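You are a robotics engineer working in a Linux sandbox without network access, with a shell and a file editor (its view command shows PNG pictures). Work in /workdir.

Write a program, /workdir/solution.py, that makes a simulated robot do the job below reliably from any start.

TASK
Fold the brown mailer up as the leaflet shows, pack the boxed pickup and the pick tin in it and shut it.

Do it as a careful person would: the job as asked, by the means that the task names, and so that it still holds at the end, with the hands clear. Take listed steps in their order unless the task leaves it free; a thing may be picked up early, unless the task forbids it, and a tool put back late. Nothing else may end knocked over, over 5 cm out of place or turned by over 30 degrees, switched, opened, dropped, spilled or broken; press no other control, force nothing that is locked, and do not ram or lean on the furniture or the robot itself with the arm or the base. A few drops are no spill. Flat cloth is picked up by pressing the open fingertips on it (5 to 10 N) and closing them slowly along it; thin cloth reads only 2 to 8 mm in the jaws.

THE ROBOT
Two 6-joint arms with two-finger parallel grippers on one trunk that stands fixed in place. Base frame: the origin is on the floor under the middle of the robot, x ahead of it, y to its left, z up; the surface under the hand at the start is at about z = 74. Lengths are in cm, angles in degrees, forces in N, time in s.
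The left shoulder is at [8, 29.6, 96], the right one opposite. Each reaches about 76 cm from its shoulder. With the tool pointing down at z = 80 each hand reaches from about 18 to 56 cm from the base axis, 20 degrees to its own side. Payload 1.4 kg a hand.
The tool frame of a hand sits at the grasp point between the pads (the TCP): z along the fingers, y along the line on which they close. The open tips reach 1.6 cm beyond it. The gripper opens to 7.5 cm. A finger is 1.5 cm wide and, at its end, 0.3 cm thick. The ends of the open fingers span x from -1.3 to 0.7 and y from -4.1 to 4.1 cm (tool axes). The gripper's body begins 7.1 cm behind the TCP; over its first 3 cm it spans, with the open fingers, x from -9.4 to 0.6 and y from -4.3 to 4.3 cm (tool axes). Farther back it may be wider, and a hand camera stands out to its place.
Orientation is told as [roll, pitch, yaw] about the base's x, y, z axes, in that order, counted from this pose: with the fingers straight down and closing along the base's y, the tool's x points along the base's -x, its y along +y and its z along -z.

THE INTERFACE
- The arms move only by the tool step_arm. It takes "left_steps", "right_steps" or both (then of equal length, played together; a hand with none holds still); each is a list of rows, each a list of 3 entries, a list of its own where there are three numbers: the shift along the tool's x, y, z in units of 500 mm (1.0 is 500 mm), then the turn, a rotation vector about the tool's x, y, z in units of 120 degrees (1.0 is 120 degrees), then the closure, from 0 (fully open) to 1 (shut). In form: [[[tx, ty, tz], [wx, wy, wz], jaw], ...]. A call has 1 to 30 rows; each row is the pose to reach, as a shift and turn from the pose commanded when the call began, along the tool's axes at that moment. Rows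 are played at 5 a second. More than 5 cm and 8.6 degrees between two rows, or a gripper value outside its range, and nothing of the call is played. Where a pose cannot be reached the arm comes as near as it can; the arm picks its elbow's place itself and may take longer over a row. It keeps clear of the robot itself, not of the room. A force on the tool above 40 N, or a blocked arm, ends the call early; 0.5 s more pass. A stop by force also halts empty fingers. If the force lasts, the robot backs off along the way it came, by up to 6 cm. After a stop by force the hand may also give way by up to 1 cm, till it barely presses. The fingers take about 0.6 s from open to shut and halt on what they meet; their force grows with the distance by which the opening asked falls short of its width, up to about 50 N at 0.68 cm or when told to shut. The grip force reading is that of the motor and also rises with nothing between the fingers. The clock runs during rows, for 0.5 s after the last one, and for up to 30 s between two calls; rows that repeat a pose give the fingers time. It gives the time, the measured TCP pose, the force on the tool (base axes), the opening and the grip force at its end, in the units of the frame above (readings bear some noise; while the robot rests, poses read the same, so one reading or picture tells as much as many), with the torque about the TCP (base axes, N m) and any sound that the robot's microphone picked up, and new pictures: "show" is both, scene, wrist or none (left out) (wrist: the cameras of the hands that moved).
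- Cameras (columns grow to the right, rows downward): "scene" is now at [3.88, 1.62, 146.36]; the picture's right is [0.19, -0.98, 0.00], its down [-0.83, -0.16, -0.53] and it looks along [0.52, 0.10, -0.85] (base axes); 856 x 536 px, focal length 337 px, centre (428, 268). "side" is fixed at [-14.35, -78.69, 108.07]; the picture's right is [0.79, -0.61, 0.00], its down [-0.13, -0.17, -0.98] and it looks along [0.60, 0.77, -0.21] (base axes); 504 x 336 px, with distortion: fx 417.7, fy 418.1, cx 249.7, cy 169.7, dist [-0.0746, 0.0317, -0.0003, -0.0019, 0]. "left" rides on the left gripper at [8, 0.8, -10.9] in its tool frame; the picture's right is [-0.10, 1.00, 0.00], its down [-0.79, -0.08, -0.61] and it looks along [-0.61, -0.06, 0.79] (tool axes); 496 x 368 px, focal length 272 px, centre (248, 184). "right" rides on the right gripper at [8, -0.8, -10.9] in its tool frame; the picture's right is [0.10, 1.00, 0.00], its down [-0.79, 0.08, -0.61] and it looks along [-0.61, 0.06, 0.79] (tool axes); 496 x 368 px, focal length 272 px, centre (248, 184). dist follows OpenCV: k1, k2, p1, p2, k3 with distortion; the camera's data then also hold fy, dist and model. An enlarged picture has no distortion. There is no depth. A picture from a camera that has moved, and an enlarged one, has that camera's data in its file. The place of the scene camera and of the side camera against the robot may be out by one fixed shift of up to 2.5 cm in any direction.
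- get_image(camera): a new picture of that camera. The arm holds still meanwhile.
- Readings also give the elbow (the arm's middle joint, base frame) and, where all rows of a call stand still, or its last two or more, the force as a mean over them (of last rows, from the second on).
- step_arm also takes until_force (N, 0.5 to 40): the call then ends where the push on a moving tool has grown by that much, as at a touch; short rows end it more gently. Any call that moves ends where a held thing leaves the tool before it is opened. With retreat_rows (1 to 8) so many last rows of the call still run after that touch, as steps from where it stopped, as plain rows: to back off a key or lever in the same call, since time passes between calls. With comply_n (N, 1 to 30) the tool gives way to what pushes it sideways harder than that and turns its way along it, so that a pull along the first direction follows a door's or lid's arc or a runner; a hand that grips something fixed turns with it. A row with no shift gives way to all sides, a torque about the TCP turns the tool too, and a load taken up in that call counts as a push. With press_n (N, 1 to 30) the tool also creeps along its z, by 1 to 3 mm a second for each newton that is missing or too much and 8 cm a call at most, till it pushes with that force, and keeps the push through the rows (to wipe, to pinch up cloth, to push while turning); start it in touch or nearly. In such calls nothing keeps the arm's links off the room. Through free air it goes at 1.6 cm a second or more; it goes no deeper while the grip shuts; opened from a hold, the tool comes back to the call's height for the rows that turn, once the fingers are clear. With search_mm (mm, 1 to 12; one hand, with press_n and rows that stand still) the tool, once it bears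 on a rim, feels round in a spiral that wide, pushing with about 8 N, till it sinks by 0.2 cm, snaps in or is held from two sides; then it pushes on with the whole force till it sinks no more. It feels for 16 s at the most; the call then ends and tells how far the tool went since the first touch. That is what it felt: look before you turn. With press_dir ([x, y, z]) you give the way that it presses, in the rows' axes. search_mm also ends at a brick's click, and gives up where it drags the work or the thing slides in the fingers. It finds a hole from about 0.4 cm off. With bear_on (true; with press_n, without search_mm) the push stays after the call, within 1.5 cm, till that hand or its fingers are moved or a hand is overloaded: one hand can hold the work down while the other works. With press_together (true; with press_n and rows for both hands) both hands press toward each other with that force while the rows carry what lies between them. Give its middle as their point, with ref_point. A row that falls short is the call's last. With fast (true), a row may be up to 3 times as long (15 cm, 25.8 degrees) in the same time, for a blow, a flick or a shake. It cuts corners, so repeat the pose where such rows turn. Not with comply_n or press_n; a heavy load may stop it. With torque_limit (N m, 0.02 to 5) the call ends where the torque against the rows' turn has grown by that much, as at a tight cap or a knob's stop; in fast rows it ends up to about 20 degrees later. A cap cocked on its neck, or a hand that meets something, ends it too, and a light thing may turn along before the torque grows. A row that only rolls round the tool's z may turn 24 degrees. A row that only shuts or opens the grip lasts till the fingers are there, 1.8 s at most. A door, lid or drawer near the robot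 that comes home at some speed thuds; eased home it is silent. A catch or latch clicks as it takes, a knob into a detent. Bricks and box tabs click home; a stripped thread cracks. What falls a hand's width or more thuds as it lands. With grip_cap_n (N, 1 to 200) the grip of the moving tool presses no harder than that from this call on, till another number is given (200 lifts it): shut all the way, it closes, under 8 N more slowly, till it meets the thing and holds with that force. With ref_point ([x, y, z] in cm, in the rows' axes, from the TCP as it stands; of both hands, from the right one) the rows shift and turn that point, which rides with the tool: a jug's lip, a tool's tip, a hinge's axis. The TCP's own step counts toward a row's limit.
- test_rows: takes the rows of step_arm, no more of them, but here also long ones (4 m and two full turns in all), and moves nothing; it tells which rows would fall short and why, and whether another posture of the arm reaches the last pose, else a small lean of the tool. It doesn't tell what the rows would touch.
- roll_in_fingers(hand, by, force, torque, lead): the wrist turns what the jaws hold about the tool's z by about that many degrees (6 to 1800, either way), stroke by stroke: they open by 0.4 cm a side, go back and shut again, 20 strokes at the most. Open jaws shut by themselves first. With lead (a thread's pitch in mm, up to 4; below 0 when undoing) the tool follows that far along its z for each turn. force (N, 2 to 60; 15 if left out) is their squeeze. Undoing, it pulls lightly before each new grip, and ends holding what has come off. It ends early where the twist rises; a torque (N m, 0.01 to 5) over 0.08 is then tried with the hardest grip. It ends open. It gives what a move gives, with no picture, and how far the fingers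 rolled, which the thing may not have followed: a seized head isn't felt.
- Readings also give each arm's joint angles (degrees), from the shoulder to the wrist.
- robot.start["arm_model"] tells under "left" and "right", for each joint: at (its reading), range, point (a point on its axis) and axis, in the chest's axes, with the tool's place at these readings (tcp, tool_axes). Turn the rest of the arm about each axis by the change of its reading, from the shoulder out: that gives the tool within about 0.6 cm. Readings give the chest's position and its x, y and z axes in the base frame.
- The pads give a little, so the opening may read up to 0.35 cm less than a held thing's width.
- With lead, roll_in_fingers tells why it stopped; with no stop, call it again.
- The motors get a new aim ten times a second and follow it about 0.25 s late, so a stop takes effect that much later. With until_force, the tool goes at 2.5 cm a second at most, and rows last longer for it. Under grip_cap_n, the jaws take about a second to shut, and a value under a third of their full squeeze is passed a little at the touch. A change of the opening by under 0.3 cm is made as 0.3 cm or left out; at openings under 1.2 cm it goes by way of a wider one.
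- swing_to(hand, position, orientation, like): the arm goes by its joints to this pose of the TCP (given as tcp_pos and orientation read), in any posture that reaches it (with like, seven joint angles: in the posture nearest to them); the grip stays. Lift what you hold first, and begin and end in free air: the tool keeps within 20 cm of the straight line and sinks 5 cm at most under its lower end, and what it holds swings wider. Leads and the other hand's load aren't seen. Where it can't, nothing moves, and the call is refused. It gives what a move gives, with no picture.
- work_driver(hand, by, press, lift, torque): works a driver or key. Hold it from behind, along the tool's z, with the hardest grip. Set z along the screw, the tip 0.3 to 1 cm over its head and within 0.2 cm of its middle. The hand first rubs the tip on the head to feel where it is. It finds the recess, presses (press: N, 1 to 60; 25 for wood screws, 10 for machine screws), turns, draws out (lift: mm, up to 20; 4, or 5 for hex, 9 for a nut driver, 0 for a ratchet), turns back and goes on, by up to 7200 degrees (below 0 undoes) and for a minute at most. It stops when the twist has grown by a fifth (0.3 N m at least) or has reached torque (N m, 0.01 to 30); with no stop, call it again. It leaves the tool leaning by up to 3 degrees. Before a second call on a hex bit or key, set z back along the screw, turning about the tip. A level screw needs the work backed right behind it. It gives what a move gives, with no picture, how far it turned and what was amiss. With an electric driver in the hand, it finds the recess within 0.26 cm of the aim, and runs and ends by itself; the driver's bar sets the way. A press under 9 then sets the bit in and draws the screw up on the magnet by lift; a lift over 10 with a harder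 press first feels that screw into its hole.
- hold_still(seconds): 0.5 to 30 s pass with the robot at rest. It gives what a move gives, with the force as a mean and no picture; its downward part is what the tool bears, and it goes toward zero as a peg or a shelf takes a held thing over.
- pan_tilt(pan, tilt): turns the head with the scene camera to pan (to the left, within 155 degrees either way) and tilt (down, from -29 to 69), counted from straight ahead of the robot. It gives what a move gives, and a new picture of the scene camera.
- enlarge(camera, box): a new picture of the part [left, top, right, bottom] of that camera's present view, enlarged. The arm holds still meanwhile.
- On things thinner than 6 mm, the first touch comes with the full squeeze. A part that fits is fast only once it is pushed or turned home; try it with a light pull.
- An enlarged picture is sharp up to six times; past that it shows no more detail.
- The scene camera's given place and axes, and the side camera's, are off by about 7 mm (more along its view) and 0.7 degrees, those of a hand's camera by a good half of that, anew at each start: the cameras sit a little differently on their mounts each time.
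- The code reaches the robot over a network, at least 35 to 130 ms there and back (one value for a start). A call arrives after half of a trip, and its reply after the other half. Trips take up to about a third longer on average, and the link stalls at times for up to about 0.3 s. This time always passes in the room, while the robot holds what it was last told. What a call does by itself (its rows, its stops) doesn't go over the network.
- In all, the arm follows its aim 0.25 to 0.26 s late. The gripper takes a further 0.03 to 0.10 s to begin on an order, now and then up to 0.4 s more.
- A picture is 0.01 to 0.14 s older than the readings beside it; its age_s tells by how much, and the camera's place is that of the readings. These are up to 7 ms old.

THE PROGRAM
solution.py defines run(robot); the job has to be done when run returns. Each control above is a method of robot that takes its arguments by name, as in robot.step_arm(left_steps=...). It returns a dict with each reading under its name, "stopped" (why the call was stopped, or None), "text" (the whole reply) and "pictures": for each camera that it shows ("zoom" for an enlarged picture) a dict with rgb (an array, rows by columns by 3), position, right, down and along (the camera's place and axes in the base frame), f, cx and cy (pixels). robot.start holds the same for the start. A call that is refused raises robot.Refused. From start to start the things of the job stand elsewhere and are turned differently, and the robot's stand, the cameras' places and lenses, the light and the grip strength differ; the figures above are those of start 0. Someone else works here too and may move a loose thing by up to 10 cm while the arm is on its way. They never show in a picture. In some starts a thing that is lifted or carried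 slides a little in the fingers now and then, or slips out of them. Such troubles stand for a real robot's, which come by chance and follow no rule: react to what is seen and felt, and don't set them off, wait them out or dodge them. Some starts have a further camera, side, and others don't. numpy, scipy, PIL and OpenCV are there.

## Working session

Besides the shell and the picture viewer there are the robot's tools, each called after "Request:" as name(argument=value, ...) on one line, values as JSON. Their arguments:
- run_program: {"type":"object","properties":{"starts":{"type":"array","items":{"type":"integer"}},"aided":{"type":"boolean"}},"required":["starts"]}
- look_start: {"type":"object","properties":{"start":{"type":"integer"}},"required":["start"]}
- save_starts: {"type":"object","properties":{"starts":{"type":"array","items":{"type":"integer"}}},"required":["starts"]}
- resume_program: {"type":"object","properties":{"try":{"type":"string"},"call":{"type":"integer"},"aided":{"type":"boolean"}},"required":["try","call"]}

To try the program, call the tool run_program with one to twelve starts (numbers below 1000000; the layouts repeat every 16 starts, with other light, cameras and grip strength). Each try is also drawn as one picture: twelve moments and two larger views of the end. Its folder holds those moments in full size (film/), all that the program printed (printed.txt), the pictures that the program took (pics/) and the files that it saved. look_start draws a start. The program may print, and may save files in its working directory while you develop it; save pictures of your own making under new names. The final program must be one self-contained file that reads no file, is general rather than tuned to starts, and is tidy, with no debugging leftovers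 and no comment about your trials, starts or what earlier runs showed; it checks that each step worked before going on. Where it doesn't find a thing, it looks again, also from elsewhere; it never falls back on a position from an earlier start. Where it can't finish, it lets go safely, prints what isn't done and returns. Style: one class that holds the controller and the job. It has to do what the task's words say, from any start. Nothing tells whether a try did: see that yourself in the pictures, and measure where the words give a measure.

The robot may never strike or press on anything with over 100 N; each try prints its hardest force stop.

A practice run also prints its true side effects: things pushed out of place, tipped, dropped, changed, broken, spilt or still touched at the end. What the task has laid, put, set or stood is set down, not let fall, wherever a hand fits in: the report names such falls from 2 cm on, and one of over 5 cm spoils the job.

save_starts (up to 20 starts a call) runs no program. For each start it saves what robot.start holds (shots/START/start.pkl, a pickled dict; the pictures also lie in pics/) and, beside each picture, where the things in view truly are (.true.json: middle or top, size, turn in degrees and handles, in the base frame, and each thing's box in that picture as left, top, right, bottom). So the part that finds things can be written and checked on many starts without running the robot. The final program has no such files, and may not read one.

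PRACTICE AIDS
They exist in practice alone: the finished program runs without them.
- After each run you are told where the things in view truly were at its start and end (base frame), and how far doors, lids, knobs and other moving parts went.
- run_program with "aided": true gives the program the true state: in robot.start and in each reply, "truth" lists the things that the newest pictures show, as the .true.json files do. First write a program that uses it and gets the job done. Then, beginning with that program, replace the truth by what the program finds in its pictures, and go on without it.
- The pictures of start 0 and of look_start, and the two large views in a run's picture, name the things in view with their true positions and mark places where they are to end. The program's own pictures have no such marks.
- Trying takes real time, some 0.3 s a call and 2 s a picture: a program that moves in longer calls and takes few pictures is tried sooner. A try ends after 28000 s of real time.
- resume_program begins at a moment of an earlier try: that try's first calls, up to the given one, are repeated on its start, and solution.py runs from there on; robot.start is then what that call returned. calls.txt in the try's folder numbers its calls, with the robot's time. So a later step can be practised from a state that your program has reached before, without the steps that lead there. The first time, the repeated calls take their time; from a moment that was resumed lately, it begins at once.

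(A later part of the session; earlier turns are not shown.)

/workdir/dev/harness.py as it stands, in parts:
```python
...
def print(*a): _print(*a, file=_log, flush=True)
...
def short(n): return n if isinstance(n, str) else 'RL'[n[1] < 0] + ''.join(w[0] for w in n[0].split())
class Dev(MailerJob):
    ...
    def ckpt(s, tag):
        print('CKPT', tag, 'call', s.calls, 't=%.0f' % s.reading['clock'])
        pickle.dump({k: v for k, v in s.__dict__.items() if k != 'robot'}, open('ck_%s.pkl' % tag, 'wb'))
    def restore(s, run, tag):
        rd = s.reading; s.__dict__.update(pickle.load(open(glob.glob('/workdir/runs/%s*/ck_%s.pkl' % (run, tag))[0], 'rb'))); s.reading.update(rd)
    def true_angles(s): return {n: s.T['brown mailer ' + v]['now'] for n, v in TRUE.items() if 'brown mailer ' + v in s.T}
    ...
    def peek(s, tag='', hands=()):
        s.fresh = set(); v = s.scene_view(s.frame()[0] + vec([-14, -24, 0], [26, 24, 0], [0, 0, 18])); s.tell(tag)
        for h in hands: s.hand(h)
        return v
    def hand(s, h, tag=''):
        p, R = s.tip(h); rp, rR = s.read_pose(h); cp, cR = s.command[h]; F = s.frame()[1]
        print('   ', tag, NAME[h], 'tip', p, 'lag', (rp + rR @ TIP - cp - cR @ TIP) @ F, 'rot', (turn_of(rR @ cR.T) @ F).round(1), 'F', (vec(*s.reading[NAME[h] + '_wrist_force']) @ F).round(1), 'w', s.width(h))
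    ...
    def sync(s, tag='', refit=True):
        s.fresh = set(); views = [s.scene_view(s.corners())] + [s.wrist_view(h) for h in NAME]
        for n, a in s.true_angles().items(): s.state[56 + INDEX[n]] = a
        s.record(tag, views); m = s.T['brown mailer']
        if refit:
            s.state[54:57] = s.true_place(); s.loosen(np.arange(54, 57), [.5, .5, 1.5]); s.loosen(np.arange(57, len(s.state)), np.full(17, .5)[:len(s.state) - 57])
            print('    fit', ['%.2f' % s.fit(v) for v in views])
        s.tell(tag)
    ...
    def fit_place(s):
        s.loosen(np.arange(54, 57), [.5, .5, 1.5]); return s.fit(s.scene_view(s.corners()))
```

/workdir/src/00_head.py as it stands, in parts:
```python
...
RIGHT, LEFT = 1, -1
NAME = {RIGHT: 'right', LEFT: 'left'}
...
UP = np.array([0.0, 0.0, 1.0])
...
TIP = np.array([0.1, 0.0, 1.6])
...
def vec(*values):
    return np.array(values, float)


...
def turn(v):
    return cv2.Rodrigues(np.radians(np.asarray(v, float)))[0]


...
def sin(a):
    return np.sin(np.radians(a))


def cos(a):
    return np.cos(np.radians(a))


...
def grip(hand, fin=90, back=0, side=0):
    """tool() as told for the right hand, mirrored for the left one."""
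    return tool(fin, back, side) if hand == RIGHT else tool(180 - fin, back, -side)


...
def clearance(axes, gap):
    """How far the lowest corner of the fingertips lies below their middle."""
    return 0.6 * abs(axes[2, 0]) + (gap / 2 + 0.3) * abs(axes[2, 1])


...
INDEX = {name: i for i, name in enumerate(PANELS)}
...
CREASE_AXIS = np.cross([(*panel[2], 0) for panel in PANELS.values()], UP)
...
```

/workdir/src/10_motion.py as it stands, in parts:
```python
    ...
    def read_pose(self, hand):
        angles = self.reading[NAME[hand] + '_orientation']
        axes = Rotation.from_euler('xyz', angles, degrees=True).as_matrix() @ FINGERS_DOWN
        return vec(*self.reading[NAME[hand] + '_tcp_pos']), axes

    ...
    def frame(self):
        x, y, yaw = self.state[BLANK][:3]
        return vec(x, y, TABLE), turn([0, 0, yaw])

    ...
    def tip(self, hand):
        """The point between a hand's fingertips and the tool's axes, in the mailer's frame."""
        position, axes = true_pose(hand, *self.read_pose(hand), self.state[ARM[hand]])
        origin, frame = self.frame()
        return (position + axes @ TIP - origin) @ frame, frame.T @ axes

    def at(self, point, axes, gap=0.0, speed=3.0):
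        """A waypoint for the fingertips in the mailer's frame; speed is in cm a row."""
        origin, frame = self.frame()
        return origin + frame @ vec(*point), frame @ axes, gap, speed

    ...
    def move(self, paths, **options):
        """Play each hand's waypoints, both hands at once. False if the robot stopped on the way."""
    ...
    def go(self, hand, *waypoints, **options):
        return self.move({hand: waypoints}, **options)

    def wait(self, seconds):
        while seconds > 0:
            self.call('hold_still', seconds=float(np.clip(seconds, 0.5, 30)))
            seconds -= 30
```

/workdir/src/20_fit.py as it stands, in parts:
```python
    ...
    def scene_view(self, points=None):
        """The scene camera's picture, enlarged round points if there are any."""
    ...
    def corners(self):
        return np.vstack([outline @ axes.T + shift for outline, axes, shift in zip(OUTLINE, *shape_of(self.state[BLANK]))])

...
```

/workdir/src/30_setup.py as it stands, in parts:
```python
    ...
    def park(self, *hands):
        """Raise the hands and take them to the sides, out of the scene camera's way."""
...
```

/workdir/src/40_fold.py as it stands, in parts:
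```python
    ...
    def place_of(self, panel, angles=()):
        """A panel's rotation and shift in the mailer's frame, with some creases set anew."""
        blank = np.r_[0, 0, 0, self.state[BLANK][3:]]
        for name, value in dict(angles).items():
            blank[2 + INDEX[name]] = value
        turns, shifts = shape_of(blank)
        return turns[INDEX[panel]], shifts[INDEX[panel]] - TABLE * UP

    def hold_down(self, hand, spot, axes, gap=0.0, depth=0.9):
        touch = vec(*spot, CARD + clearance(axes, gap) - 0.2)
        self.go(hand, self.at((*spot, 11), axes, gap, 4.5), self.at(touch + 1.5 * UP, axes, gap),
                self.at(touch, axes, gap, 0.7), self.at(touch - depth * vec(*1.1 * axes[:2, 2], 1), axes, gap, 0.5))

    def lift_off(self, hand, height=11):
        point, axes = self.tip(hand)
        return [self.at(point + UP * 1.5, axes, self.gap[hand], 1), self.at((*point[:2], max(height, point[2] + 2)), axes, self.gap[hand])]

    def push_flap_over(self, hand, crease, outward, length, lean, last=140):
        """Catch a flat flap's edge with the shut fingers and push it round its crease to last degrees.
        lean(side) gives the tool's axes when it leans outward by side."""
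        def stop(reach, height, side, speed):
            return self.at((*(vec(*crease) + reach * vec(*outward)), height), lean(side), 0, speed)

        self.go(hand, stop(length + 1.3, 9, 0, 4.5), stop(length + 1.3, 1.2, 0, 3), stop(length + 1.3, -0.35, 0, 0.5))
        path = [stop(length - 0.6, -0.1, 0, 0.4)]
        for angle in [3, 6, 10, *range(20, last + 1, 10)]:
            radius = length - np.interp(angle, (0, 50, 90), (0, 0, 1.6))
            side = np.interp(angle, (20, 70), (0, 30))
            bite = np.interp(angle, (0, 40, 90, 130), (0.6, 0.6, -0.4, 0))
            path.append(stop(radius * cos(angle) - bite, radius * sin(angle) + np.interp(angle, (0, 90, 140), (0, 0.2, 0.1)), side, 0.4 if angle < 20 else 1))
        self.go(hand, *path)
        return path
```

```bash
cd /workdir
python3 - <<'EOF'
p='src/40_fold.py'; s=open(p).read()
s=s[:s.index('    def push_flap_over')]
s+='''    def by_pad(self, point, axes, outward, gap, speed):
        """A waypoint that puts the low end of one finger's pad at point: of the finger that lies outward."""
        pad = axes[:, 1] * np.sign(axes[:, 1] @ outward) * gap / 2
        return self.at(point - pad + UP * clearance(axes, 0), axes, gap, speed)

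    def push_flap_over(self, hand, crease, outward, length, lean, last=150, gap=4.5):
        """Catch a flat flap's edge on one pad, lift it by friction and push it round its crease to last degrees.
        lean(side) gives the tool's axes when it leans outward by side."""
        def stop(reach, height, side, speed):
            return self.by_pad(crease + reach * outward + height * UP, lean(side), outward, gap, speed)

        self.go(hand, stop(length + 1.2, 9, 12, 4.5), stop(length + 1.2, 1.5, 12, 3), stop(length + 1.2, -0.4, 12, 0.5),
                stop(length - 2, -0.4, 12, 0.5))
        path = []
        for angle in range(10, last + 1, 10):
            radius = length - np.interp(angle, (0, 40, 80), (0.4, 0.6, 1.4))
            bite = np.interp(angle, (10, 30, 60), (1.6, 1.0, 0))
            height = radius * sin(angle) + np.interp(angle, (10, 60, 120), (-0.3, 0, 0.3))
            path.append(stop(radius * cos(angle) - bite, height, np.interp(angle, (30, 120), (12, 25)), 0.6 if angle < 40 else 1.2))
        self.go(hand, *path)
        return path

    def riding(self, panel, point, axes, angles):
        """The pose in the mailer's frame of something that is fixed to a panel, told in flat coordinates."""
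        turned, shift = self.place_of(panel, angles)
        return turned @ point + shift, turned @ axes
'''
open(p,'w').write(s)
EOF
cat > dev/e8.py <<'EOF'
def run(robot):
    d=Dev(robot); d.restore('015','slid')
    for h in (LEFT,RIGHT):
        d.hold_down(-h,(-3*h,18),grip(-h,90,15,35),depth=1.1); d.fit_place()
        path=d.push_flap_over(h,vec(8.2*h,19,0),vec(h,0,0),5.85,lambda sd:grip(h,90,15,sd),160); d.peek('over',(h,))
        for t in ((0,10,20,30,60) if h==LEFT else (20,)):
            d.wait(t); d.go(h,*path[-2:-12:-1]); d.peek('rest+%d'%t)
            if t<60 and h==LEFT: d.go(h,*path[-11:])
        d.move({k:d.lift_off(k) for k in NAME}); d.park(); d.sync('wing')
    d.ckpt('wings')
    h=RIGHT; W=('wing',h)
    d.hold_down(-h,(3*h,-2.5),grip(-h,180,40,-25),depth=1.3); d.hand(-h,'hold'); d.sync('held')
    phi=d.angle(W); R=turn(-CREASE_AXIS[INDEX[W]]*90)@grip(h,90,12,0); P=vec(h*(8.2+2.6),18.5,0)
    def on(out,gap,sp,**k): return d.at(*d.riding(W,P-R[:,2]*out,R,k.get('a',{})),gap,sp)
    d.go(h,on(8,4,4.5),on(0,4,1.5)); d.go(h,on(0,0,1),grip_cap_n=25); d.wait(.5); d.peek('pinched',(h,))
    def st(wall): return {W:np.interp(wall,(0,40),(phi,phi-14)),'back':wall,'lid':-np.interp(wall,(0,30,145),(0,12,85))}
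    for a,b in ((0,30),(30,60),(60,90),(90,120),(120,145)):
        d.go(h,*[on(0,0,1,a=st(w)) for w in np.linspace(a,b,4)[1:]]); d.peek('W%d'%b,(h,-h))
    d.wait(20); d.peek('dwelt')
    d.go(h,*[on(0,0,1,a={W:phi-14*(1-s),'back':145-75*s,'lid':-85+42*s}) for s in np.linspace(0,1,8)[1:]]); d.peek('back',(h,-h))
    a={W:phi,'back':70,'lid':-43}
    d.go(h,on(0,4,1,a=a)); d.go(h,on(7,4,2,a=a)); d.peek('free')
    d.move({k:d.lift_off(k) for k in NAME}); d.park(); d.sync('W'); d.ckpt('W')
EOF
dev/mk e8
```

```text
(no output)
```

Request:
resume_program(try="015_start13", call=44, aided=true)

```text
start 13: the program ran to its end; ended at 306 s after 72 calls; force stops 0; side effects: none; picture: runs/017_start13/film.png
truly, at the start (base frame, cm): brown mailer middle [35.2, -3.3, 74.1], turned -79.0 degrees; boxed pickup middle [46.8, 24.4, 75.3], turned -12.0 degrees; brown mailer inside top [35.6, -3.2, 74.3], turned -79.0 degrees; pick tin middle [36.5, -35.6, 74.8], turned 139.0 degrees; brown mailer left outer wall middle [32.9, 9.3, 74.1], turned to -0.0 degrees (shut 90.0, open 0.0); brown mailer left wall top middle [32.2, 13.0, 74.1], turned to 0.0 degrees (shut 90.0, open 0.0); brown mailer left front ear middle [24.3, 6.4, 74.1], turned to -0.0 degrees (shut 90.0, open 0.0); brown mailer left inner wall middle [31.5, 16.6, 74.1], turned to 0.0 degrees (shut 90.0, open 0.0); brown mailer left back ear middle [41.9, 9.6, 74.1], turned to 0.0 degrees (shut 90.0, open 0.0); brown mailer front wall middle [26.3, -5.0, 74.1], turned to 0.0 degrees (shut 90.0, open 0.0); brown mailer back wall middle [44.2, -1.6, 74.1], turned to -0.0 degrees (shut 90.0, open 0.0); brown mailer right wall top middle [38.3, -19.6, 74.1], turned to 0.0 degrees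 (shut 90.0, open 0.0); brown mailer right inner wall middle [38.9, -23.3, 74.1], turned to 0.0 degrees (shut 90.0, open 0.0); brown mailer right front ear middle [28.5, -16.3, 74.1], turned to -0.0 degrees (shut 90.0, open 0.0); brown mailer right outer wall middle [37.6, -15.9, 74.1], turned to -0.0 degrees (shut 90.0, open 0.0); brown mailer left lid wing middle [51.0, 10.6, 74.1], turned to 0.0 degrees (shut 90.0, open 0.0)
truly, at the end (base frame, cm): brown mailer middle [22.5, 1.5, 74.2], turned -80.0 degrees; boxed pickup middle [46.8, 24.4, 75.3], turned -12.0 degrees; brown mailer inside top [22.9, 1.6, 74.3], turned -80.0 degrees; pick tin middle [36.5, -35.6, 74.8], turned 139.0 degrees; brown mailer left inner wall middle [19.0, 21.5, 74.2], turned to 0.0 degrees (shut 90.0, open 0.0); brown mailer left lid wing middle [37.6, 15.1, 78.4], turned to 7.4 degrees (shut 90.0, open 0.0); brown mailer right inner wall middle [26.1, -18.5, 74.2], turned to 0.0 degrees (shut 90.0, open 0.0); brown mailer left back ear middle [29.2, 14.4, 75.2], turned to 0.1 degrees (shut 90.0, open 0.0); brown mailer left wall top middle [19.6, 17.8, 74.2], turned to 0.0 degrees (shut 90.0, open 0.0); brown mailer right wall top middle [25.5, -14.8, 74.2], turned to -0.0 degrees (shut 90.0, open 0.0); brown mailer left outer wall middle [20.3, 14.1, 74.2], turned to 0.1 degrees (shut 90.0, open 0.0); brown mailer right outer wall middle [24.8, -11.1, 74.2], turned to 0.0 degrees (shut 90.0, open 0.0); brown mailer right back ear middle [33.2, -8.3, 75.2], turned to 0.2 degrees (shut 90.0, open 0.0); brown mailer right front ear middle [15.7, -11.4, 74.2], turned to 0.1 degrees (shut 90.0, open 0.0); brown mailer right lid wing middle [41.2, -5.9, 79.0], turned to 20.5 degrees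 (shut 90.0, open 0.0); brown mailer left front ear middle [11.7, 11.3, 74.2], turned to 0.0 degrees (shut 90.0, open 0.0)
truly, parts that move: brown mailer left outer wall turns from 90 (shut) to 0 (open) degrees: -0 at the start, -0 to 0.6 on the way, 0.1 at the end; brown mailer left wall top turns from 90 (shut) to 0 (open) degrees: 0 at the start, 0 to 0 on the way, 0 at the end; brown mailer left front ear turns from 90 (shut) to 0 (open) degrees: -0 at the start, -0 to -0 on the way, 0 at the end; brown mailer left inner wall turns from 90 (shut) to 0 (open) degrees: 0 at the start, 0 to 0 on the way, 0 at the end; brown mailer left back ear turns from 90 (shut) to 0 (open) degrees: 0 at the start, 0 to 0.1 on the way, 0.1 at the end; brown mailer front wall turns from 90 (shut) to 0 (open) degrees: 0 at the start, 0 to 8.5 on the way, 1 at the end; brown mailer back wall turns from 90 (shut) to 0 (open) degrees: -0 at the start, -0 to 45.6 on the way, 18.7 at the end; brown mailer right wall top turns from 90 (shut) to 0 (open) degrees: 0 at the start, 0 to 0 on the way, -0 at the end
```

```bash
cd /workdir; dev/l; tail -3 runs/$(ls runs | tail -1)/printed.txt
```

```text
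== runs/017_start13
over       t=61 [29.4, -0.8, 74.2] -86.0 0 est [ 30.01  -0.56 -85.84] Lw=7
     left tip [-2.11 18.87  3.18] lag [-0.13 -0.14  0.14] rot [-0.1  0.1 -0.4] F [-1.9 -3.3  1.5] w 4.51
rest+0     t=63 [29.4, -0.8, 74.2] -86.0 0 est [ 30.01  -0.56 -85.84] Lw=7
rest+10    t=79 [29.4, -0.8, 74.2] -86.0 0 est [ 30.01  -0.56 -85.84] Lw=7
rest+20    t=105 [29.4, -0.8, 74.2] -86.0 0 est [ 30.01  -0.56 -85.84] Lw=7
rest+30    t=141 [29.4, -0.8, 74.2] -86.0 0 est [ 30.01  -0.56 -85.84] Lw=7
rest+60    t=208 [29.4, -0.7, 74.2] -86.0 0 est [ 30.01  -0.56 -85.84] Lw=7
    fit ['0.76', '0.96', '0.83']
wing       t=213 [29.4, -0.8, 74.2] -86.0 0 est [ 30.01  -0.55 -85.88] Lw=7
over       t=227 [29.0, 2.2, 74.2] -83.0 0 est [ 30.02  -0.57 -85.93] Rw=8 Lw=7
     right tip [ 7.16 19.26  1.6 ] lag [ 5.2   0.2  -1.41] rot [  1.3 -13.1  -0.7] F [14.  -2.2  2.6] w 4.61
rest+20    t=250 [28.9, 3.0, 74.2] -83.0 0 est [ 30.02  -0.57 -85.93] Rw=20 Lw=7
    fit ['0.73', '0.83', '0.93']
wing       t=255 [28.8, 3.0, 74.2] -83.0 0 est [ 29.51   3.16 -83.01] Rw?=20 Lw=7
CKPT wings call 86 t=255
    hold left tip [ 3.33 -2.29  0.56] lag [1.28 0.7  1.25] rot [ 2.1 -3.4 -0. ] F [ 0.5 -1.   6.5] w 0.0
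    fit ['0.62', '0.85', '0.63']
held       t=260 [28.8, 3.0, 74.1] -83.0 0 est [ 29.51   3.19 -83.03] Rw?=20 Lw?=7
pinched    t=267 [28.8, 3.0, 74.1] -83.0 0 est [ 29.51   3.19 -83.03] back=1 lid=-1 Rw=19 Lw?=7
     right tip [10.77 18.55  1.38] lag [0.12 0.06 0.42] rot [0.7 1.  0.2] F [2.5 1.4 2.9] w 0.26
W30        t=269 [28.8, 3.0, 74.6] -83.0 5 est [ 29.51   3.19 -83.03] front=5 back=11 lid=4 Rw=11 Lw?=7
     right tip [10.83 17.63  5.64] lag [ 0.06  0.47 -0.21] rot [ 1.4 -0.9 -1.1] F [ 1.5  1.7 -0.6] w 0.26
     left tip [ 3.83 -2.04  0.94] lag [1.59 0.9  1.55] rot [ 2.6 -4.4  0.1] F [-0.2 -0.8  7.9] w 0.0
W60        t=271 [27.9, 3.2, 75.0] -84.0 9 est [ 29.51   3.19 -83.03] front=8 back=22 Rw=8 Lw?=7
     right tip [10.91 15.15  9.  ] lag [ 0.11  0.96 -0.28] rot [ 2.  -0.7 -3. ] F [ 0.5 -0.5 -0.1] w 0.26
     left tip [ 4.24 -1.89  1.34] lag [2.01 1.06 1.93] rot [ 3.1 -5.5 -0. ] F [-0.2 -0.9  6.5] w 0.0
IK 98 right slack -16 [  7.  60. 168.  78. -77.  61.]
SHORT 99 right hand o(row 6: joint 4 at its end (1 is at the shoulder); short by 0.9 cm and 3.0 degrees)
W90        t=273 [26.5, 3.1, 74.9] -84.0 7 est [ 29.51   3.19 -83.03] front=7 back=34 lid=-2 Rw=10 Lw?=7
     right tip [10.91 12.37 10.42] lag [-0. -0.  0.] rot [0. 0. 0.] F [ 0.8  5.5 -5.2] w 0.26
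     left tip [ 4.32 -1.86  1.43] lag [2.09 1.09 2.02] rot [ 3.2 -5.7  0. ] F [0.3 0.2 6.7] w 0.0
IK 100 right slack -37 [  8.  63. 178.  67. -77.  61.]
SHORT 101 right hand o(row 3: joint 4 at its end (1 is at the shoulder); short by 1.1 cm and 3.0 degrees)
W120       t=274 [25.4, 2.8, 74.8] -84.0 6 est [ 29.51   3.19 -83.03] front=6 back=38 lid=-4 Rw=10 Lw?=7
     right tip [10.91 10.97 10.59] lag [-0.  0.  0.] rot [0. 0. 0.] F [-0.1  4.9 -5.7] w 0.26
     left tip [ 4.31 -1.86  1.42] lag [2.08 1.09 2.01] rot [ 3.2 -5.7  0. ] F [ 0.1 -0.8  7.5] w 0.0
IK 102 right slack -55 [  8.  69. 188.  59. -77.  60.]
SHORT 103 right hand o(row 3: joint 4 at its end (1 is at the shoulder); short by 1.1 cm and 4.0 degrees)
W145       t=275 [23.0, 1.5, 74.5] -80.0 3 est [ 29.51   3.19 -83.03] front=1 back=43 lid=-1 Rw=11 Lw?=7
     right tip [10.92  8.5  10.69] lag [-0. -0.  0.] rot [0. 0. 0.] F [ 0.8  2.4 -2.7] w 0.26
     left tip [ 4.21 -1.97  1.27] lag [1.97 0.98 1.87] rot [ 2.9 -5.3 -0.1] F [ 0.4 -1.8  5.9] w 0.0
dwelt      t=296 [22.9, 1.5, 74.5] -80.0 3 est [ 29.51   3.19 -83.03] front=1 back=44 lid=-2 Rw=11 Lw?=7
IK 106 right slack -40 [  8.  63. 185.  70. -76.  53.]
SHORT 107 right hand o(row 2: joint 4 at its end (1 is at the shoulder); short by 1.0 cm and 3.0 degrees)
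back       t=297 [22.5, 1.5, 74.4] -80.0 2 est [ 29.51   3.19 -83.03] front=1 back=46 lid=-1 Rw=12 Lw?=7
     right tip [11.01  7.73 10.71] lag [-0. -0. -0.] rot [0. 0. 0.] F [ 0.   3.5 -5.2] w 0.26
     left tip [ 3.99 -2.07  1.05] lag [1.75 0.88 1.65] rot [ 2.7 -4.7 -0.2] F [ 1.8 -0.8  5.7] w 0.0
free       t=300 [22.5, 1.5, 74.1] -80.0 0 est [ 29.51   3.19 -83.03] front=1 back=18 Rw=20 Lw?=7
    fit ['0.65', '0.59', '0.63']
W          t=305 [22.5, 1.5, 74.2] -80.0 0 est [ 23.25   1.74 -80.26] front?=1 back?=19 Rw=20 Lw=7
CKPT W call 116 t=305
```

```bash
cd /workdir
python3 - <<'EOF'
import sys; sys.path.insert(0,'dev')
p='src/40_fold.py'; s=open(p).read()
a=s.index("        self.go(hand, stop(length + 1.2, 9"); b=s.index("    def riding")
s=s[:a]+'''        self.go(hand, stop(length + 1.2, 9, 12, 4.5), stop(length + 1.2, 1.5, 12, 3), stop(length + 1.2, -0.55, 12, 0.5),
                stop(length - 2, -0.5, 12, 0.5))
        path = []
        for angle in range(10, last + 1, 10):
            radius = length - np.interp(angle, (30, 60), (0, 1.4))
            bite = np.interp(angle, (10, 30, 60), (1.9, 1.3, 0))
            height = radius * sin(angle) + np.interp(angle, (10, 60, 120), (-0.3, 0, 0.3))
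            path.append(stop(radius * cos(angle) - bite, height, np.interp(angle, (10, 40), (16, 48)), 0.6 if angle < 40 else 1.2))
        self.follow(hand, path)
        return path

    def follow(self, hand, path):
        self.go(hand, *path)

'''+s[b:]
open(p,'w').write(s)
EOF
cat >> dev/harness.py <<'EOF'
    def trace(s, hand, path, names, every=1):
        F = s.frame()[1]
        for i in range(0, len(path), every):
            s.go(hand, *path[i:i + every]); s.scene_view(s.corners()); rp, rR = s.read_pose(hand); cp, cR = s.command[hand]; a = s.true_angles()
            print('    %2d' % i, 'tip', s.tip(hand)[0].round(1), 'lag', ((rp + rR @ TIP - cp - cR @ TIP) @ F).round(1), 'F', (vec(*s.reading[NAME[hand] + '_wrist_force']) @ F).round(),
                  ' '.join('%s=%.0f' % (short(n), a.get(n, -999)) for n in names), s.T['brown mailer']['centre'][:2], s.T['brown mailer']['yaw'], s.T['brown mailer']['tilt'])
EOF
cat > dev/e8.py <<'EOF'
def run(robot):
    d=Dev(robot); d.restore('015','slid')
    for h in (LEFT,RIGHT):
        d.hold_down(-h,(-3*h,18),grip(-h,90,15,35),depth=1.6); d.fit_place(); d.hand(-h,'hold')
        if h==LEFT: d.follow=lambda hand,path:(d.hand(hand,'bit'),d.trace(hand,path[:8],[('wing',hand)]),d.trace(hand,path[8:],[('wing',hand)],2))
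        else: del d.follow
        path=d.push_flap_over(h,vec(8.2*h,19,0),vec(h,0,0),5.85,lambda sd:grip(h,90,15,sd),160); d.peek('over',(h,))
        if d.true_angles()['wing',h]>100:
          for t in ((0,10,20,30,60) if h==LEFT else (20,)):
            d.wait(t); d.go(h,*path[-2:-12:-1]); d.peek('rest+%d'%t)
            if t<60 and h==LEFT: d.go(h,*path[-11:])
        d.move({k:d.lift_off(k) for k in NAME}); d.park(); d.sync('wing')
    d.ckpt('wings')
EOF
dev/mk e8
```

```text
(no output)
```

Request:
resume_program(try="015_start13", call=44, aided=true)

```text
start 13: the program ran to its end; ended at 95 s after 43 calls; force stops 0; side effects: none; picture: runs/018_start13/film.png
truly, at the start (base frame, cm): brown mailer middle [35.2, -3.3, 74.1], turned -79.0 degrees; boxed pickup middle [46.8, 24.4, 75.3], turned -12.0 degrees; brown mailer inside top [35.6, -3.2, 74.3], turned -79.0 degrees; pick tin middle [36.5, -35.6, 74.8], turned 139.0 degrees; brown mailer left outer wall middle [32.9, 9.3, 74.1], turned to -0.0 degrees (shut 90.0, open 0.0); brown mailer left wall top middle [32.2, 13.0, 74.1], turned to 0.0 degrees (shut 90.0, open 0.0); brown mailer left front ear middle [24.3, 6.4, 74.1], turned to -0.0 degrees (shut 90.0, open 0.0); brown mailer left inner wall middle [31.5, 16.6, 74.1], turned to 0.0 degrees (shut 90.0, open 0.0); brown mailer left back ear middle [41.9, 9.6, 74.1], turned to 0.0 degrees (shut 90.0, open 0.0); brown mailer front wall middle [26.3, -5.0, 74.1], turned to 0.0 degrees (shut 90.0, open 0.0); brown mailer back wall middle [44.2, -1.6, 74.1], turned to -0.0 degrees (shut 90.0, open 0.0); brown mailer right wall top middle [38.3, -19.6, 74.1], turned to 0.0 degrees (shut 90.0, open 0.0); brown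 mailer right inner wall middle [38.9, -23.3, 74.1], turned to 0.0 degrees (shut 90.0, open 0.0); brown mailer right front ear middle [28.5, -16.3, 74.1], turned to -0.0 degrees (shut 90.0, open 0.0); brown mailer right outer wall middle [37.6, -15.9, 74.1], turned to -0.0 degrees (shut 90.0, open 0.0); brown mailer left lid wing middle [51.0, 10.6, 74.1], turned to 0.0 degrees (shut 90.0, open 0.0)
truly, at the end (base frame, cm): brown mailer middle [29.4, -0.8, 74.2], turned -86.0 degrees; boxed pickup middle [46.8, 24.4, 75.3], turned -12.0 degrees; brown mailer inside top [29.8, -0.8, 74.3], turned -86.0 degrees; pick tin middle [36.5, -35.6, 74.8], turned 139.0 degrees; brown mailer right inner wall middle [30.9, -21.1, 74.2], turned to -0.0 degrees (shut 90.0, open 0.0); brown mailer left inner wall middle [27.8, 19.5, 74.2], turned to -0.0 degrees (shut 90.0, open 0.0); brown mailer right wall top middle [30.6, -17.3, 74.2], turned to -0.0 degrees (shut 90.0, open 0.0); brown mailer left wall top middle [28.1, 15.7, 74.2], turned to -0.0 degrees (shut 90.0, open 0.0); brown mailer right outer wall middle [30.3, -13.6, 74.2], turned to 0.0 degrees (shut 90.0, open 0.0); brown mailer left outer wall middle [28.4, 12.0, 74.2], turned to 0.0 degrees (shut 90.0, open 0.0); brown mailer right front ear middle [21.3, -13.0, 74.2], turned to 0.0 degrees (shut 90.0, open 0.0); brown mailer left back ear middle [37.4, 11.4, 74.2], turned to 0.0 degrees (shut 90.0, open 0.0); brown mailer right back ear middle [39.2, -11.6, 74.2], turned to 0.0 degrees (shut 90.0, open 0.0); brown mailer left front ear middle [19.6, 10.0, 74.2], turned to 0.0 degrees (shut 90.0, open 0.0); brown mailer left lid wing middle [46.5, 11.3, 74.2], turned to 0.1 degrees (shut 90.0, open 0.0);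 brown mailer right lid wing middle [48.2, -10.2, 74.2], turned to 0.1 degrees (shut 90.0, open 0.0)
truly, parts that move: brown mailer left outer wall turns from 90 (shut) to 0 (open) degrees: -0 at the start, -0 to -0 on the way, 0 at the end; brown mailer left wall top turns from 90 (shut) to 0 (open) degrees: 0 at the start, 0 to 0 on the way, -0 at the end; brown mailer left front ear turns from 90 (shut) to 0 (open) degrees: -0 at the start, -0 to -0 on the way, 0 at the end; brown mailer left inner wall turns from 90 (shut) to 0 (open) degrees: 0 at the start, 0 to 0 on the way, -0 at the end; brown mailer left back ear turns from 90 (shut) to 0 (open) degrees: 0 at the start, 0 to 0 on the way, 0 at the end; brown mailer front wall turns from 90 (shut) to 0 (open) degrees: 0 at the start, 0 to 0 on the way, 0 at the end; brown mailer back wall turns from 90 (shut) to 0 (open) degrees: -0 at the start, -0 to -0 on the way, -0 at the end; brown mailer right wall top turns from 90 (shut) to 0 (open) degrees: 0 at the start, 0 to 0 on the way, -0 at the end
```

```bash
cd /workdir; dev/l; tail -3 runs/$(ls runs | tail -1)/printed.txt
```

```text
== runs/018_start13
    hold right tip [ 3.08 17.8   0.31] lag [-0.93  0.32  1.5 ] rot [0.4 3.6 0.8] F [ 3.  -1.5 11.9] w 0.0
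    bit left tip [-12.48  18.8    0.23] lag [-2.65 -0.24  0.09] rot [-0.1  6.  -0.3] F [-9.3 -3.8 12.3] w 4.58
     0 tip [-11.5  18.8   1. ] lag [-1.6 -0.2 -0.6] F [-4.  3. -1.] Lw=3 [29.4, -0.8] -86.0 0
     1 tip [-11.5  18.8   2.2] lag [-1.5 -0.2 -0.8] F [-3.  5. -2.] Lw=11 [29.4, -0.8] -86.0 0
     2 tip [-10.5  18.8   4. ] lag [-0.3 -0.2 -0.4] F [ 0.  1. -1.] Lw=0 [29.4, -0.8] -86.0 0
     3 tip [-10.   18.9   5.4] lag [-0.1 -0.1  0. ] F [0. 2. 0.] Lw=0 [29.4, -0.8] -86.0 0
     4 tip [-9.6 18.8  5.5] lag [-0.2 -0.2 -0.2] F [-1.  0. -2.] Lw=0 [29.4, -0.8] -86.0 0
     5 tip [-9.  18.7  5.6] lag [-0.1 -0.3 -0.2] F [-1. -0. -1.] Lw=0 [29.4, -0.8] -86.0 0
     6 tip [-8.2 18.7  6. ] lag [-0.  -0.3 -0.2] F [-0.  2. -2.] Lw=0 [29.4, -0.8] -86.0 0
     7 tip [-7.5 18.8  6.2] lag [-0.  -0.2 -0.2] F [-1. -0. -1.] Lw=0 [29.4, -0.8] -86.0 0
     0 tip [-5.9 18.8  6.6] lag [-0.  -0.2  0.1] F [ 0.  0. -1.] Lw=0 [29.4, -0.8] -86.0 0
     2 tip [-4.5 18.9  6.3] lag [-0.  -0.1  0.2] F [-1.  0.  1.] Lw=0 [29.4, -0.8] -86.0 0
     4 tip [-3.4 18.8  5.3] lag [-0.1 -0.2  0.2] F [-2. -1.  1.] Lw=0 [29.4, -0.8] -86.0 0
     6 tip [-2.6 18.9  4. ] lag [-0.1 -0.1  0.2] F [0. 0. 0.] Lw=0 [29.4, -0.8] -86.0 0
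over       t=70 [29.4, -0.8, 74.2] -86.0 0 est [ 30.01  -0.55 -85.83] 
     left tip [-2.63 18.94  3.97] lag [-0.12 -0.07  0.15] rot [-0.3 -0.1 -0.3] F [0.1 0.2 0.1] w 4.51
    fit ['0.76', '0.96', '0.86']
wing       t=74 [29.4, -0.8, 74.2] -86.0 0 est [ 30.01  -0.57 -85.95] 
    hold left tip [-3.09 17.76  0.2 ] lag [0.95 0.28 1.39] rot [ 0.3 -3.4 -1. ] F [-3.9 -0.7 12.3] w 0.0
over       t=90 [29.4, -0.8, 74.2] -86.0 0 est [ 30.03  -0.59 -86.01] 
     right tip [ 2.52 18.91  3.78] lag [ 0.01 -0.09 -0.03] rot [-0.3  0.2  0.4] F [ 1.9 -2.8  1.1] w 4.51
    fit ['0.77', '0.83', '0.97']
wing       t=95 [29.4, -0.8, 74.2] -86.0 0 est [ 30.03  -0.6  -86.  ] 
CKPT wings call 87 t=95
```

```bash
cd /workdir
python3 - <<'EOF'
p='src/40_fold.py'; s=open(p).read()
a=s.index("    def by_pad"); b=s.index("    def follow")
s=s[:a]+'''    def by_flap(self, flap, reach, height, side, speed):
        """A waypoint for the shut fingers' leading corner, reach outward of a flap's crease."""
        crease, outward, lean = flap
        axes = lean(side)
        return self.at(crease + (reach + 0.3) * outward + (height + clearance(axes, 0)) * UP, axes, 0, speed)

    def pry_up(self, hand, flap, length, last=40):
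        """Push on a flat flap's edge and raise it by friction, so that its crease sets a little."""
        self.go(hand, self.by_flap(flap, length + 0.9, 1.5, -3, 3), self.by_flap(flap, length + 0.9, -0.5, -3, 0.5),
                self.by_flap(flap, length - 2.1, -0.45, -3, 0.5))
        path = [self.by_flap(flap, length * cos(angle) - 2.1, length * sin(angle) - 0.3, -3, 0.5) for angle in range(10, last + 1, 10)]
        self.follow(hand, path + path[-1:] * 3)
        self.go(hand, self.by_flap(flap, length + 1.5, length * sin(last), 10, 1))

    def push_over(self, hand, flap, length, last=150):
        """Go under a flap's raised edge and push it round its crease to last degrees."""
        path = [self.by_flap(flap, length + 1.2, 1.5, 40, 2), self.by_flap(flap, length + 1.0, 0.1, 40, 0.7)]
        for angle in [2, *range(10, last + 1, 10)]:
            radius = length - 1.5
            path.append(self.by_flap(flap, radius * cos(angle), radius * sin(angle), np.interp(angle, (0, 30, 90, 140), (40, 50, 50, 35)), 1))
        self.follow(hand, path)
        return path

'''+s[b:]
open(p,'w').write(s)
EOF
cat > dev/e8.py <<'EOF'
def run(robot):
    d=Dev(robot); d.restore('015','slid')
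    for h in (LEFT,RIGHT):
        d.hold_down(-h,(-3*h,18),grip(-h,90,15,35),depth=1.6); d.fit_place()
        if h==LEFT: d.follow=lambda hand,path:d.trace(hand,path,[('wing',hand)],1+len(path)//10)
        else: del d.follow
        flap=(vec(8.2*h,19,0),vec(h,0,0),lambda sd:grip(h,90,15,sd))
        d.go(h,d.by_flap(flap,7,9,0,4.5)); d.pry_up(h,flap,5.85); d.peek('pried')
        path=d.push_over(h,flap,5.85,160); d.peek('over',(h,))
        if d.true_angles()['wing',h]>100:
          for t in ((0,10,20,30,60) if h==LEFT else (20,)):
            d.wait(t); d.go(h,*path[-2:-13:-1]); d.peek('rest+%d'%t)
            if t<60 and h==LEFT: d.go(h,*path[-12:])
        d.go(h,d.by_flap(flap,8,4,30,2))
        d.move({k:d.lift_off(k) for k in NAME}); d.park(); d.sync('wing')
    d.ckpt('wings')
EOF
dev/mk e8
```

```text
(no output)
```

Request:
resume_program(try="015_start13", call=44, aided=true)

```text
start 13: the program ran to its end; ended at 137 s after 65 calls; force stops 0; side effects: none; picture: runs/019_start13/film.png
truly, at the start (base frame, cm): brown mailer middle [35.2, -3.3, 74.1], turned -79.0 degrees; boxed pickup middle [46.8, 24.4, 75.3], turned -12.0 degrees; brown mailer inside top [35.6, -3.2, 74.3], turned -79.0 degrees; pick tin middle [36.5, -35.6, 74.8], turned 139.0 degrees; brown mailer left outer wall middle [32.9, 9.3, 74.1], turned to -0.0 degrees (shut 90.0, open 0.0); brown mailer left wall top middle [32.2, 13.0, 74.1], turned to 0.0 degrees (shut 90.0, open 0.0); brown mailer left front ear middle [24.3, 6.4, 74.1], turned to -0.0 degrees (shut 90.0, open 0.0); brown mailer left inner wall middle [31.5, 16.6, 74.1], turned to 0.0 degrees (shut 90.0, open 0.0); brown mailer left back ear middle [41.9, 9.6, 74.1], turned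 to 0.0 degrees (shut 90.0, open 0.0); brown mailer front wall middle [26.3, -5.0, 74.1], turned to 0.0 degrees (shut 90.0, open 0.0); brown mailer back wall middle [44.2, -1.6, 74.1], turned to -0.0 degrees (shut 90.0, open 0.0); brown mailer right wall top middle [38.3, -19.6, 74.1], turned to 0.0 degrees (shut 90.0, open 0.0); brown mailer right inner wall middle [38.9, -23.3, 74.1], turned to 0.0 degrees (shut 90.0, open 0.0); brown mailer right front ear middle [28.5, -16.3, 74.1], turned to -0.0 degrees (shut 90.0, open 0.0); brown mailer right outer wall middle [37.6, -15.9, 74.1], turned to -0.0 degrees (shut 90.0, open 0.0); brown mailer left lid wing middle [51.0, 10.6, 74.1], turned to 0.0 degrees (shut 90.0, open 0.0)
truly, at the end (base frame, cm): brown mailer middle [29.3, -0.7, 74.2], turned -86.0 degrees; boxed pickup middle [46.8, 24.4, 75.3], turned -12.0 degrees; brown mailer inside top [29.7, -0.7, 74.3], turned -86.0 degrees; pick tin middle [36.5, -35.6, 74.8], turned 139.0 degrees; brown mailer right inner wall middle [30.9, -21.0, 74.2], turned to -0.0 degrees (shut 90.0, open 0.0); brown mailer left inner wall middle [27.7, 19.5, 74.2], turned to -0.0 degrees (shut 90.0, open 0.0); brown mailer right wall top middle [30.6, -17.3, 74.2], turned to -0.0 degrees (shut 90.0, open 0.0); brown mailer left wall top middle [28.0, 15.8, 74.2], turned to -0.0 degrees (shut 90.0, open 0.0); brown mailer right outer wall middle [30.3, -13.5, 74.2], turned to 0.0 degrees (shut 90.0, open 0.0); brown mailer left outer wall middle [28.3, 12.0, 74.2], turned to 0.0 degrees (shut 90.0, open 0.0); brown mailer right front ear middle [21.3, -12.9, 74.2], turned to 0.0 degrees (shut 90.0, open 0.0); brown mailer left back ear middle [37.4, 11.4, 74.2], turned to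 0.0 degrees (shut 90.0, open 0.0); brown mailer right back ear middle [39.2, -11.5, 74.2], turned to 0.0 degrees (shut 90.0, open 0.0); brown mailer left front ear middle [19.5, 10.0, 74.2], turned to 0.0 degrees (shut 90.0, open 0.0); brown mailer left lid wing middle [46.5, 11.4, 74.2], turned to 0.1 degrees (shut 90.0, open 0.0); brown mailer right lid wing middle [47.9, -7.3, 76.7], turned to 95.6 degrees (shut 90.0, open 0.0)
truly, parts that move: brown mailer left outer wall turns from 90 (shut) to 0 (open) degrees: -0 at the start, -0 to -0 on the way, 0 at the end; brown mailer left wall top turns from 90 (shut) to 0 (open) degrees: 0 at the start, 0 to 0 on the way, -0 at the end; brown mailer left front ear turns from 90 (shut) to 0 (open) degrees: -0 at the start, -0 to -0 on the way, 0 at the end; brown mailer left inner wall turns from 90 (shut) to 0 (open) degrees: 0 at the start, 0 to 0 on the way, -0 at the end; brown mailer left back ear turns from 90 (shut) to 0 (open) degrees: 0 at the start, 0 to 0 on the way, 0 at the end; brown mailer front wall turns from 90 (shut) to 0 (open) degrees: 0 at the start, 0 to 0 on the way, 0 at the end; brown mailer back wall turns from 90 (shut) to 0 (open) degrees: -0 at the start, -0 to -0 on the way, -0 at the end; brown mailer right wall top turns from 90 (shut) to 0 (open) degrees: 0 at the start, 0 to 0 on the way, -0 at the end
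```

```bash
cd /workdir; dev/l; tail -3 runs/$(ls runs | tail -1)/printed.txt
```

```text
== runs/019_start13
     0 tip [-13.8  18.9   0.8] lag [-1.7 -0.1 -0.1] F [-4.  2. -2.] Lw=6 [29.4, -0.8] -86.0 0
     1 tip [-13.6  18.9   1.7] lag [-1.7 -0.1 -0.1] F [-4.  1. -2.] Lw=15 [29.4, -0.8] -86.0 0
     2 tip [-11.6  19.1   2.6] lag [-0.1  0.1 -0.2] F [-0. -1. -1.] Lw=0 [29.4, -0.8] -86.0 0
     3 tip [-11.   19.    3.4] lag [-0.1  0.  -0.2] F [-0.  1. -2.] Lw=0 [29.4, -0.8] -86.0 0
     4 tip [-11.   19.    3.4] lag [-0.1  0.  -0.2] F [ 0. -0. -2.] Lw=0 [29.4, -0.8] -86.0 0
     5 tip [-11.   19.    3.4] lag [-0.1  0.  -0.2] F [-0. -0. -1.] Lw=0 [29.4, -0.8] -86.0 0
     6 tip [-11.   19.    3.4] lag [-0.1  0.  -0.2] F [-1.  0. -1.] Lw=0 [29.4, -0.8] -86.0 0
pried      t=66 [29.4, -0.8, 74.2] -86.0 0 est [ 30.01  -0.55 -85.83] 
     0 tip [-15.5  18.9   0.4] lag [-0.2 -0.1  0. ] F [-1. -3.  1.] Lw=0 [29.4, -0.8] -86.0 0
     2 tip [-12.8  19.    1. ] lag [-0.  -0.  -0.1] F [ 0.  2. -0.] Lw=0 [29.4, -0.7] -86.0 0
     4 tip [-12.4  19.    2.3] lag [-0.1  0.  -0.2] F [1. 1. 1.] Lw=0 [29.4, -0.7] -86.0 0
     6 tip [-11.3  19.    3.6] lag [-0.   0.  -0.1] F [-0.  2. -2.] Lw=0 [29.4, -0.7] -86.0 0
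     8 tip [-10.   19.    4.3] lag [-0.  -0.  -0.1] F [ 0. -0. -3.] Lw=0 [29.4, -0.7] -86.0 0
    10 tip [-8.6 18.7  4.6] lag [-0.1 -0.3 -0.1] F [-0.  1. -1.] Lw=0 [29.4, -0.7] -86.0 0
    12 tip [-7.  18.9  4.3] lag [-0.  -0.1 -0.1] F [-0.  2. -3.] Lw=0 [29.4, -0.7] -86.0 0
    14 tip [-5.7 19.   3.8] lag [-0.  -0.   0.2] F [-1. -4.  1.] Lw=0 [29.4, -0.7] -86.0 0
    16 tip [-4.8 19.   2.6] lag [-0.1  0.   0.2] F [-0. -0.  1.] Lw=0 [29.4, -0.7] -86.0 0
    18 tip [-4.6 18.9  1.9] lag [-0.1 -0.1  0.1] F [-2. -1.  2.] Lw=0 [29.4, -0.7] -86.0 0
over       t=79 [29.4, -0.7, 74.2] -86.0 0 est [ 30.01  -0.55 -85.83] 
     left tip [-4.56 18.91  1.91] lag [-0.14 -0.1   0.13] rot [-0.2 -0.1 -0.2] F [-1.9 -1.   1.8] w 0.0
    fit ['0.76', '0.95', '0.97']
wing       t=86 [29.3, -0.8, 74.2] -86.0 0 est [ 29.99  -0.56 -85.92] 
pried      t=101 [29.4, -0.8, 74.2] -86.0 0 est [ 29.99  -0.56 -85.92] Rw=12
over       t=107 [29.4, -0.8, 74.2] -86.0 0 est [ 29.99  -0.56 -85.92] Rw=158
     right tip [ 4.55 19.    1.95] lag [ 0.13 -0.    0.16] rot [ 0.3  0.1 -0.1] F [ 2.  -1.6  2.6] w 0.0
rest+20    t=131 [29.4, -0.8, 74.2] -86.0 0 est [ 29.99  -0.56 -85.92] Rw=96
    fit ['0.75', '0.97', '0.97']
wing       t=137 [29.3, -0.7, 74.2] -86.0 0 est [ 29.97  -0.53 -85.83] Rw=96
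CKPT wings call 109 t=137
```

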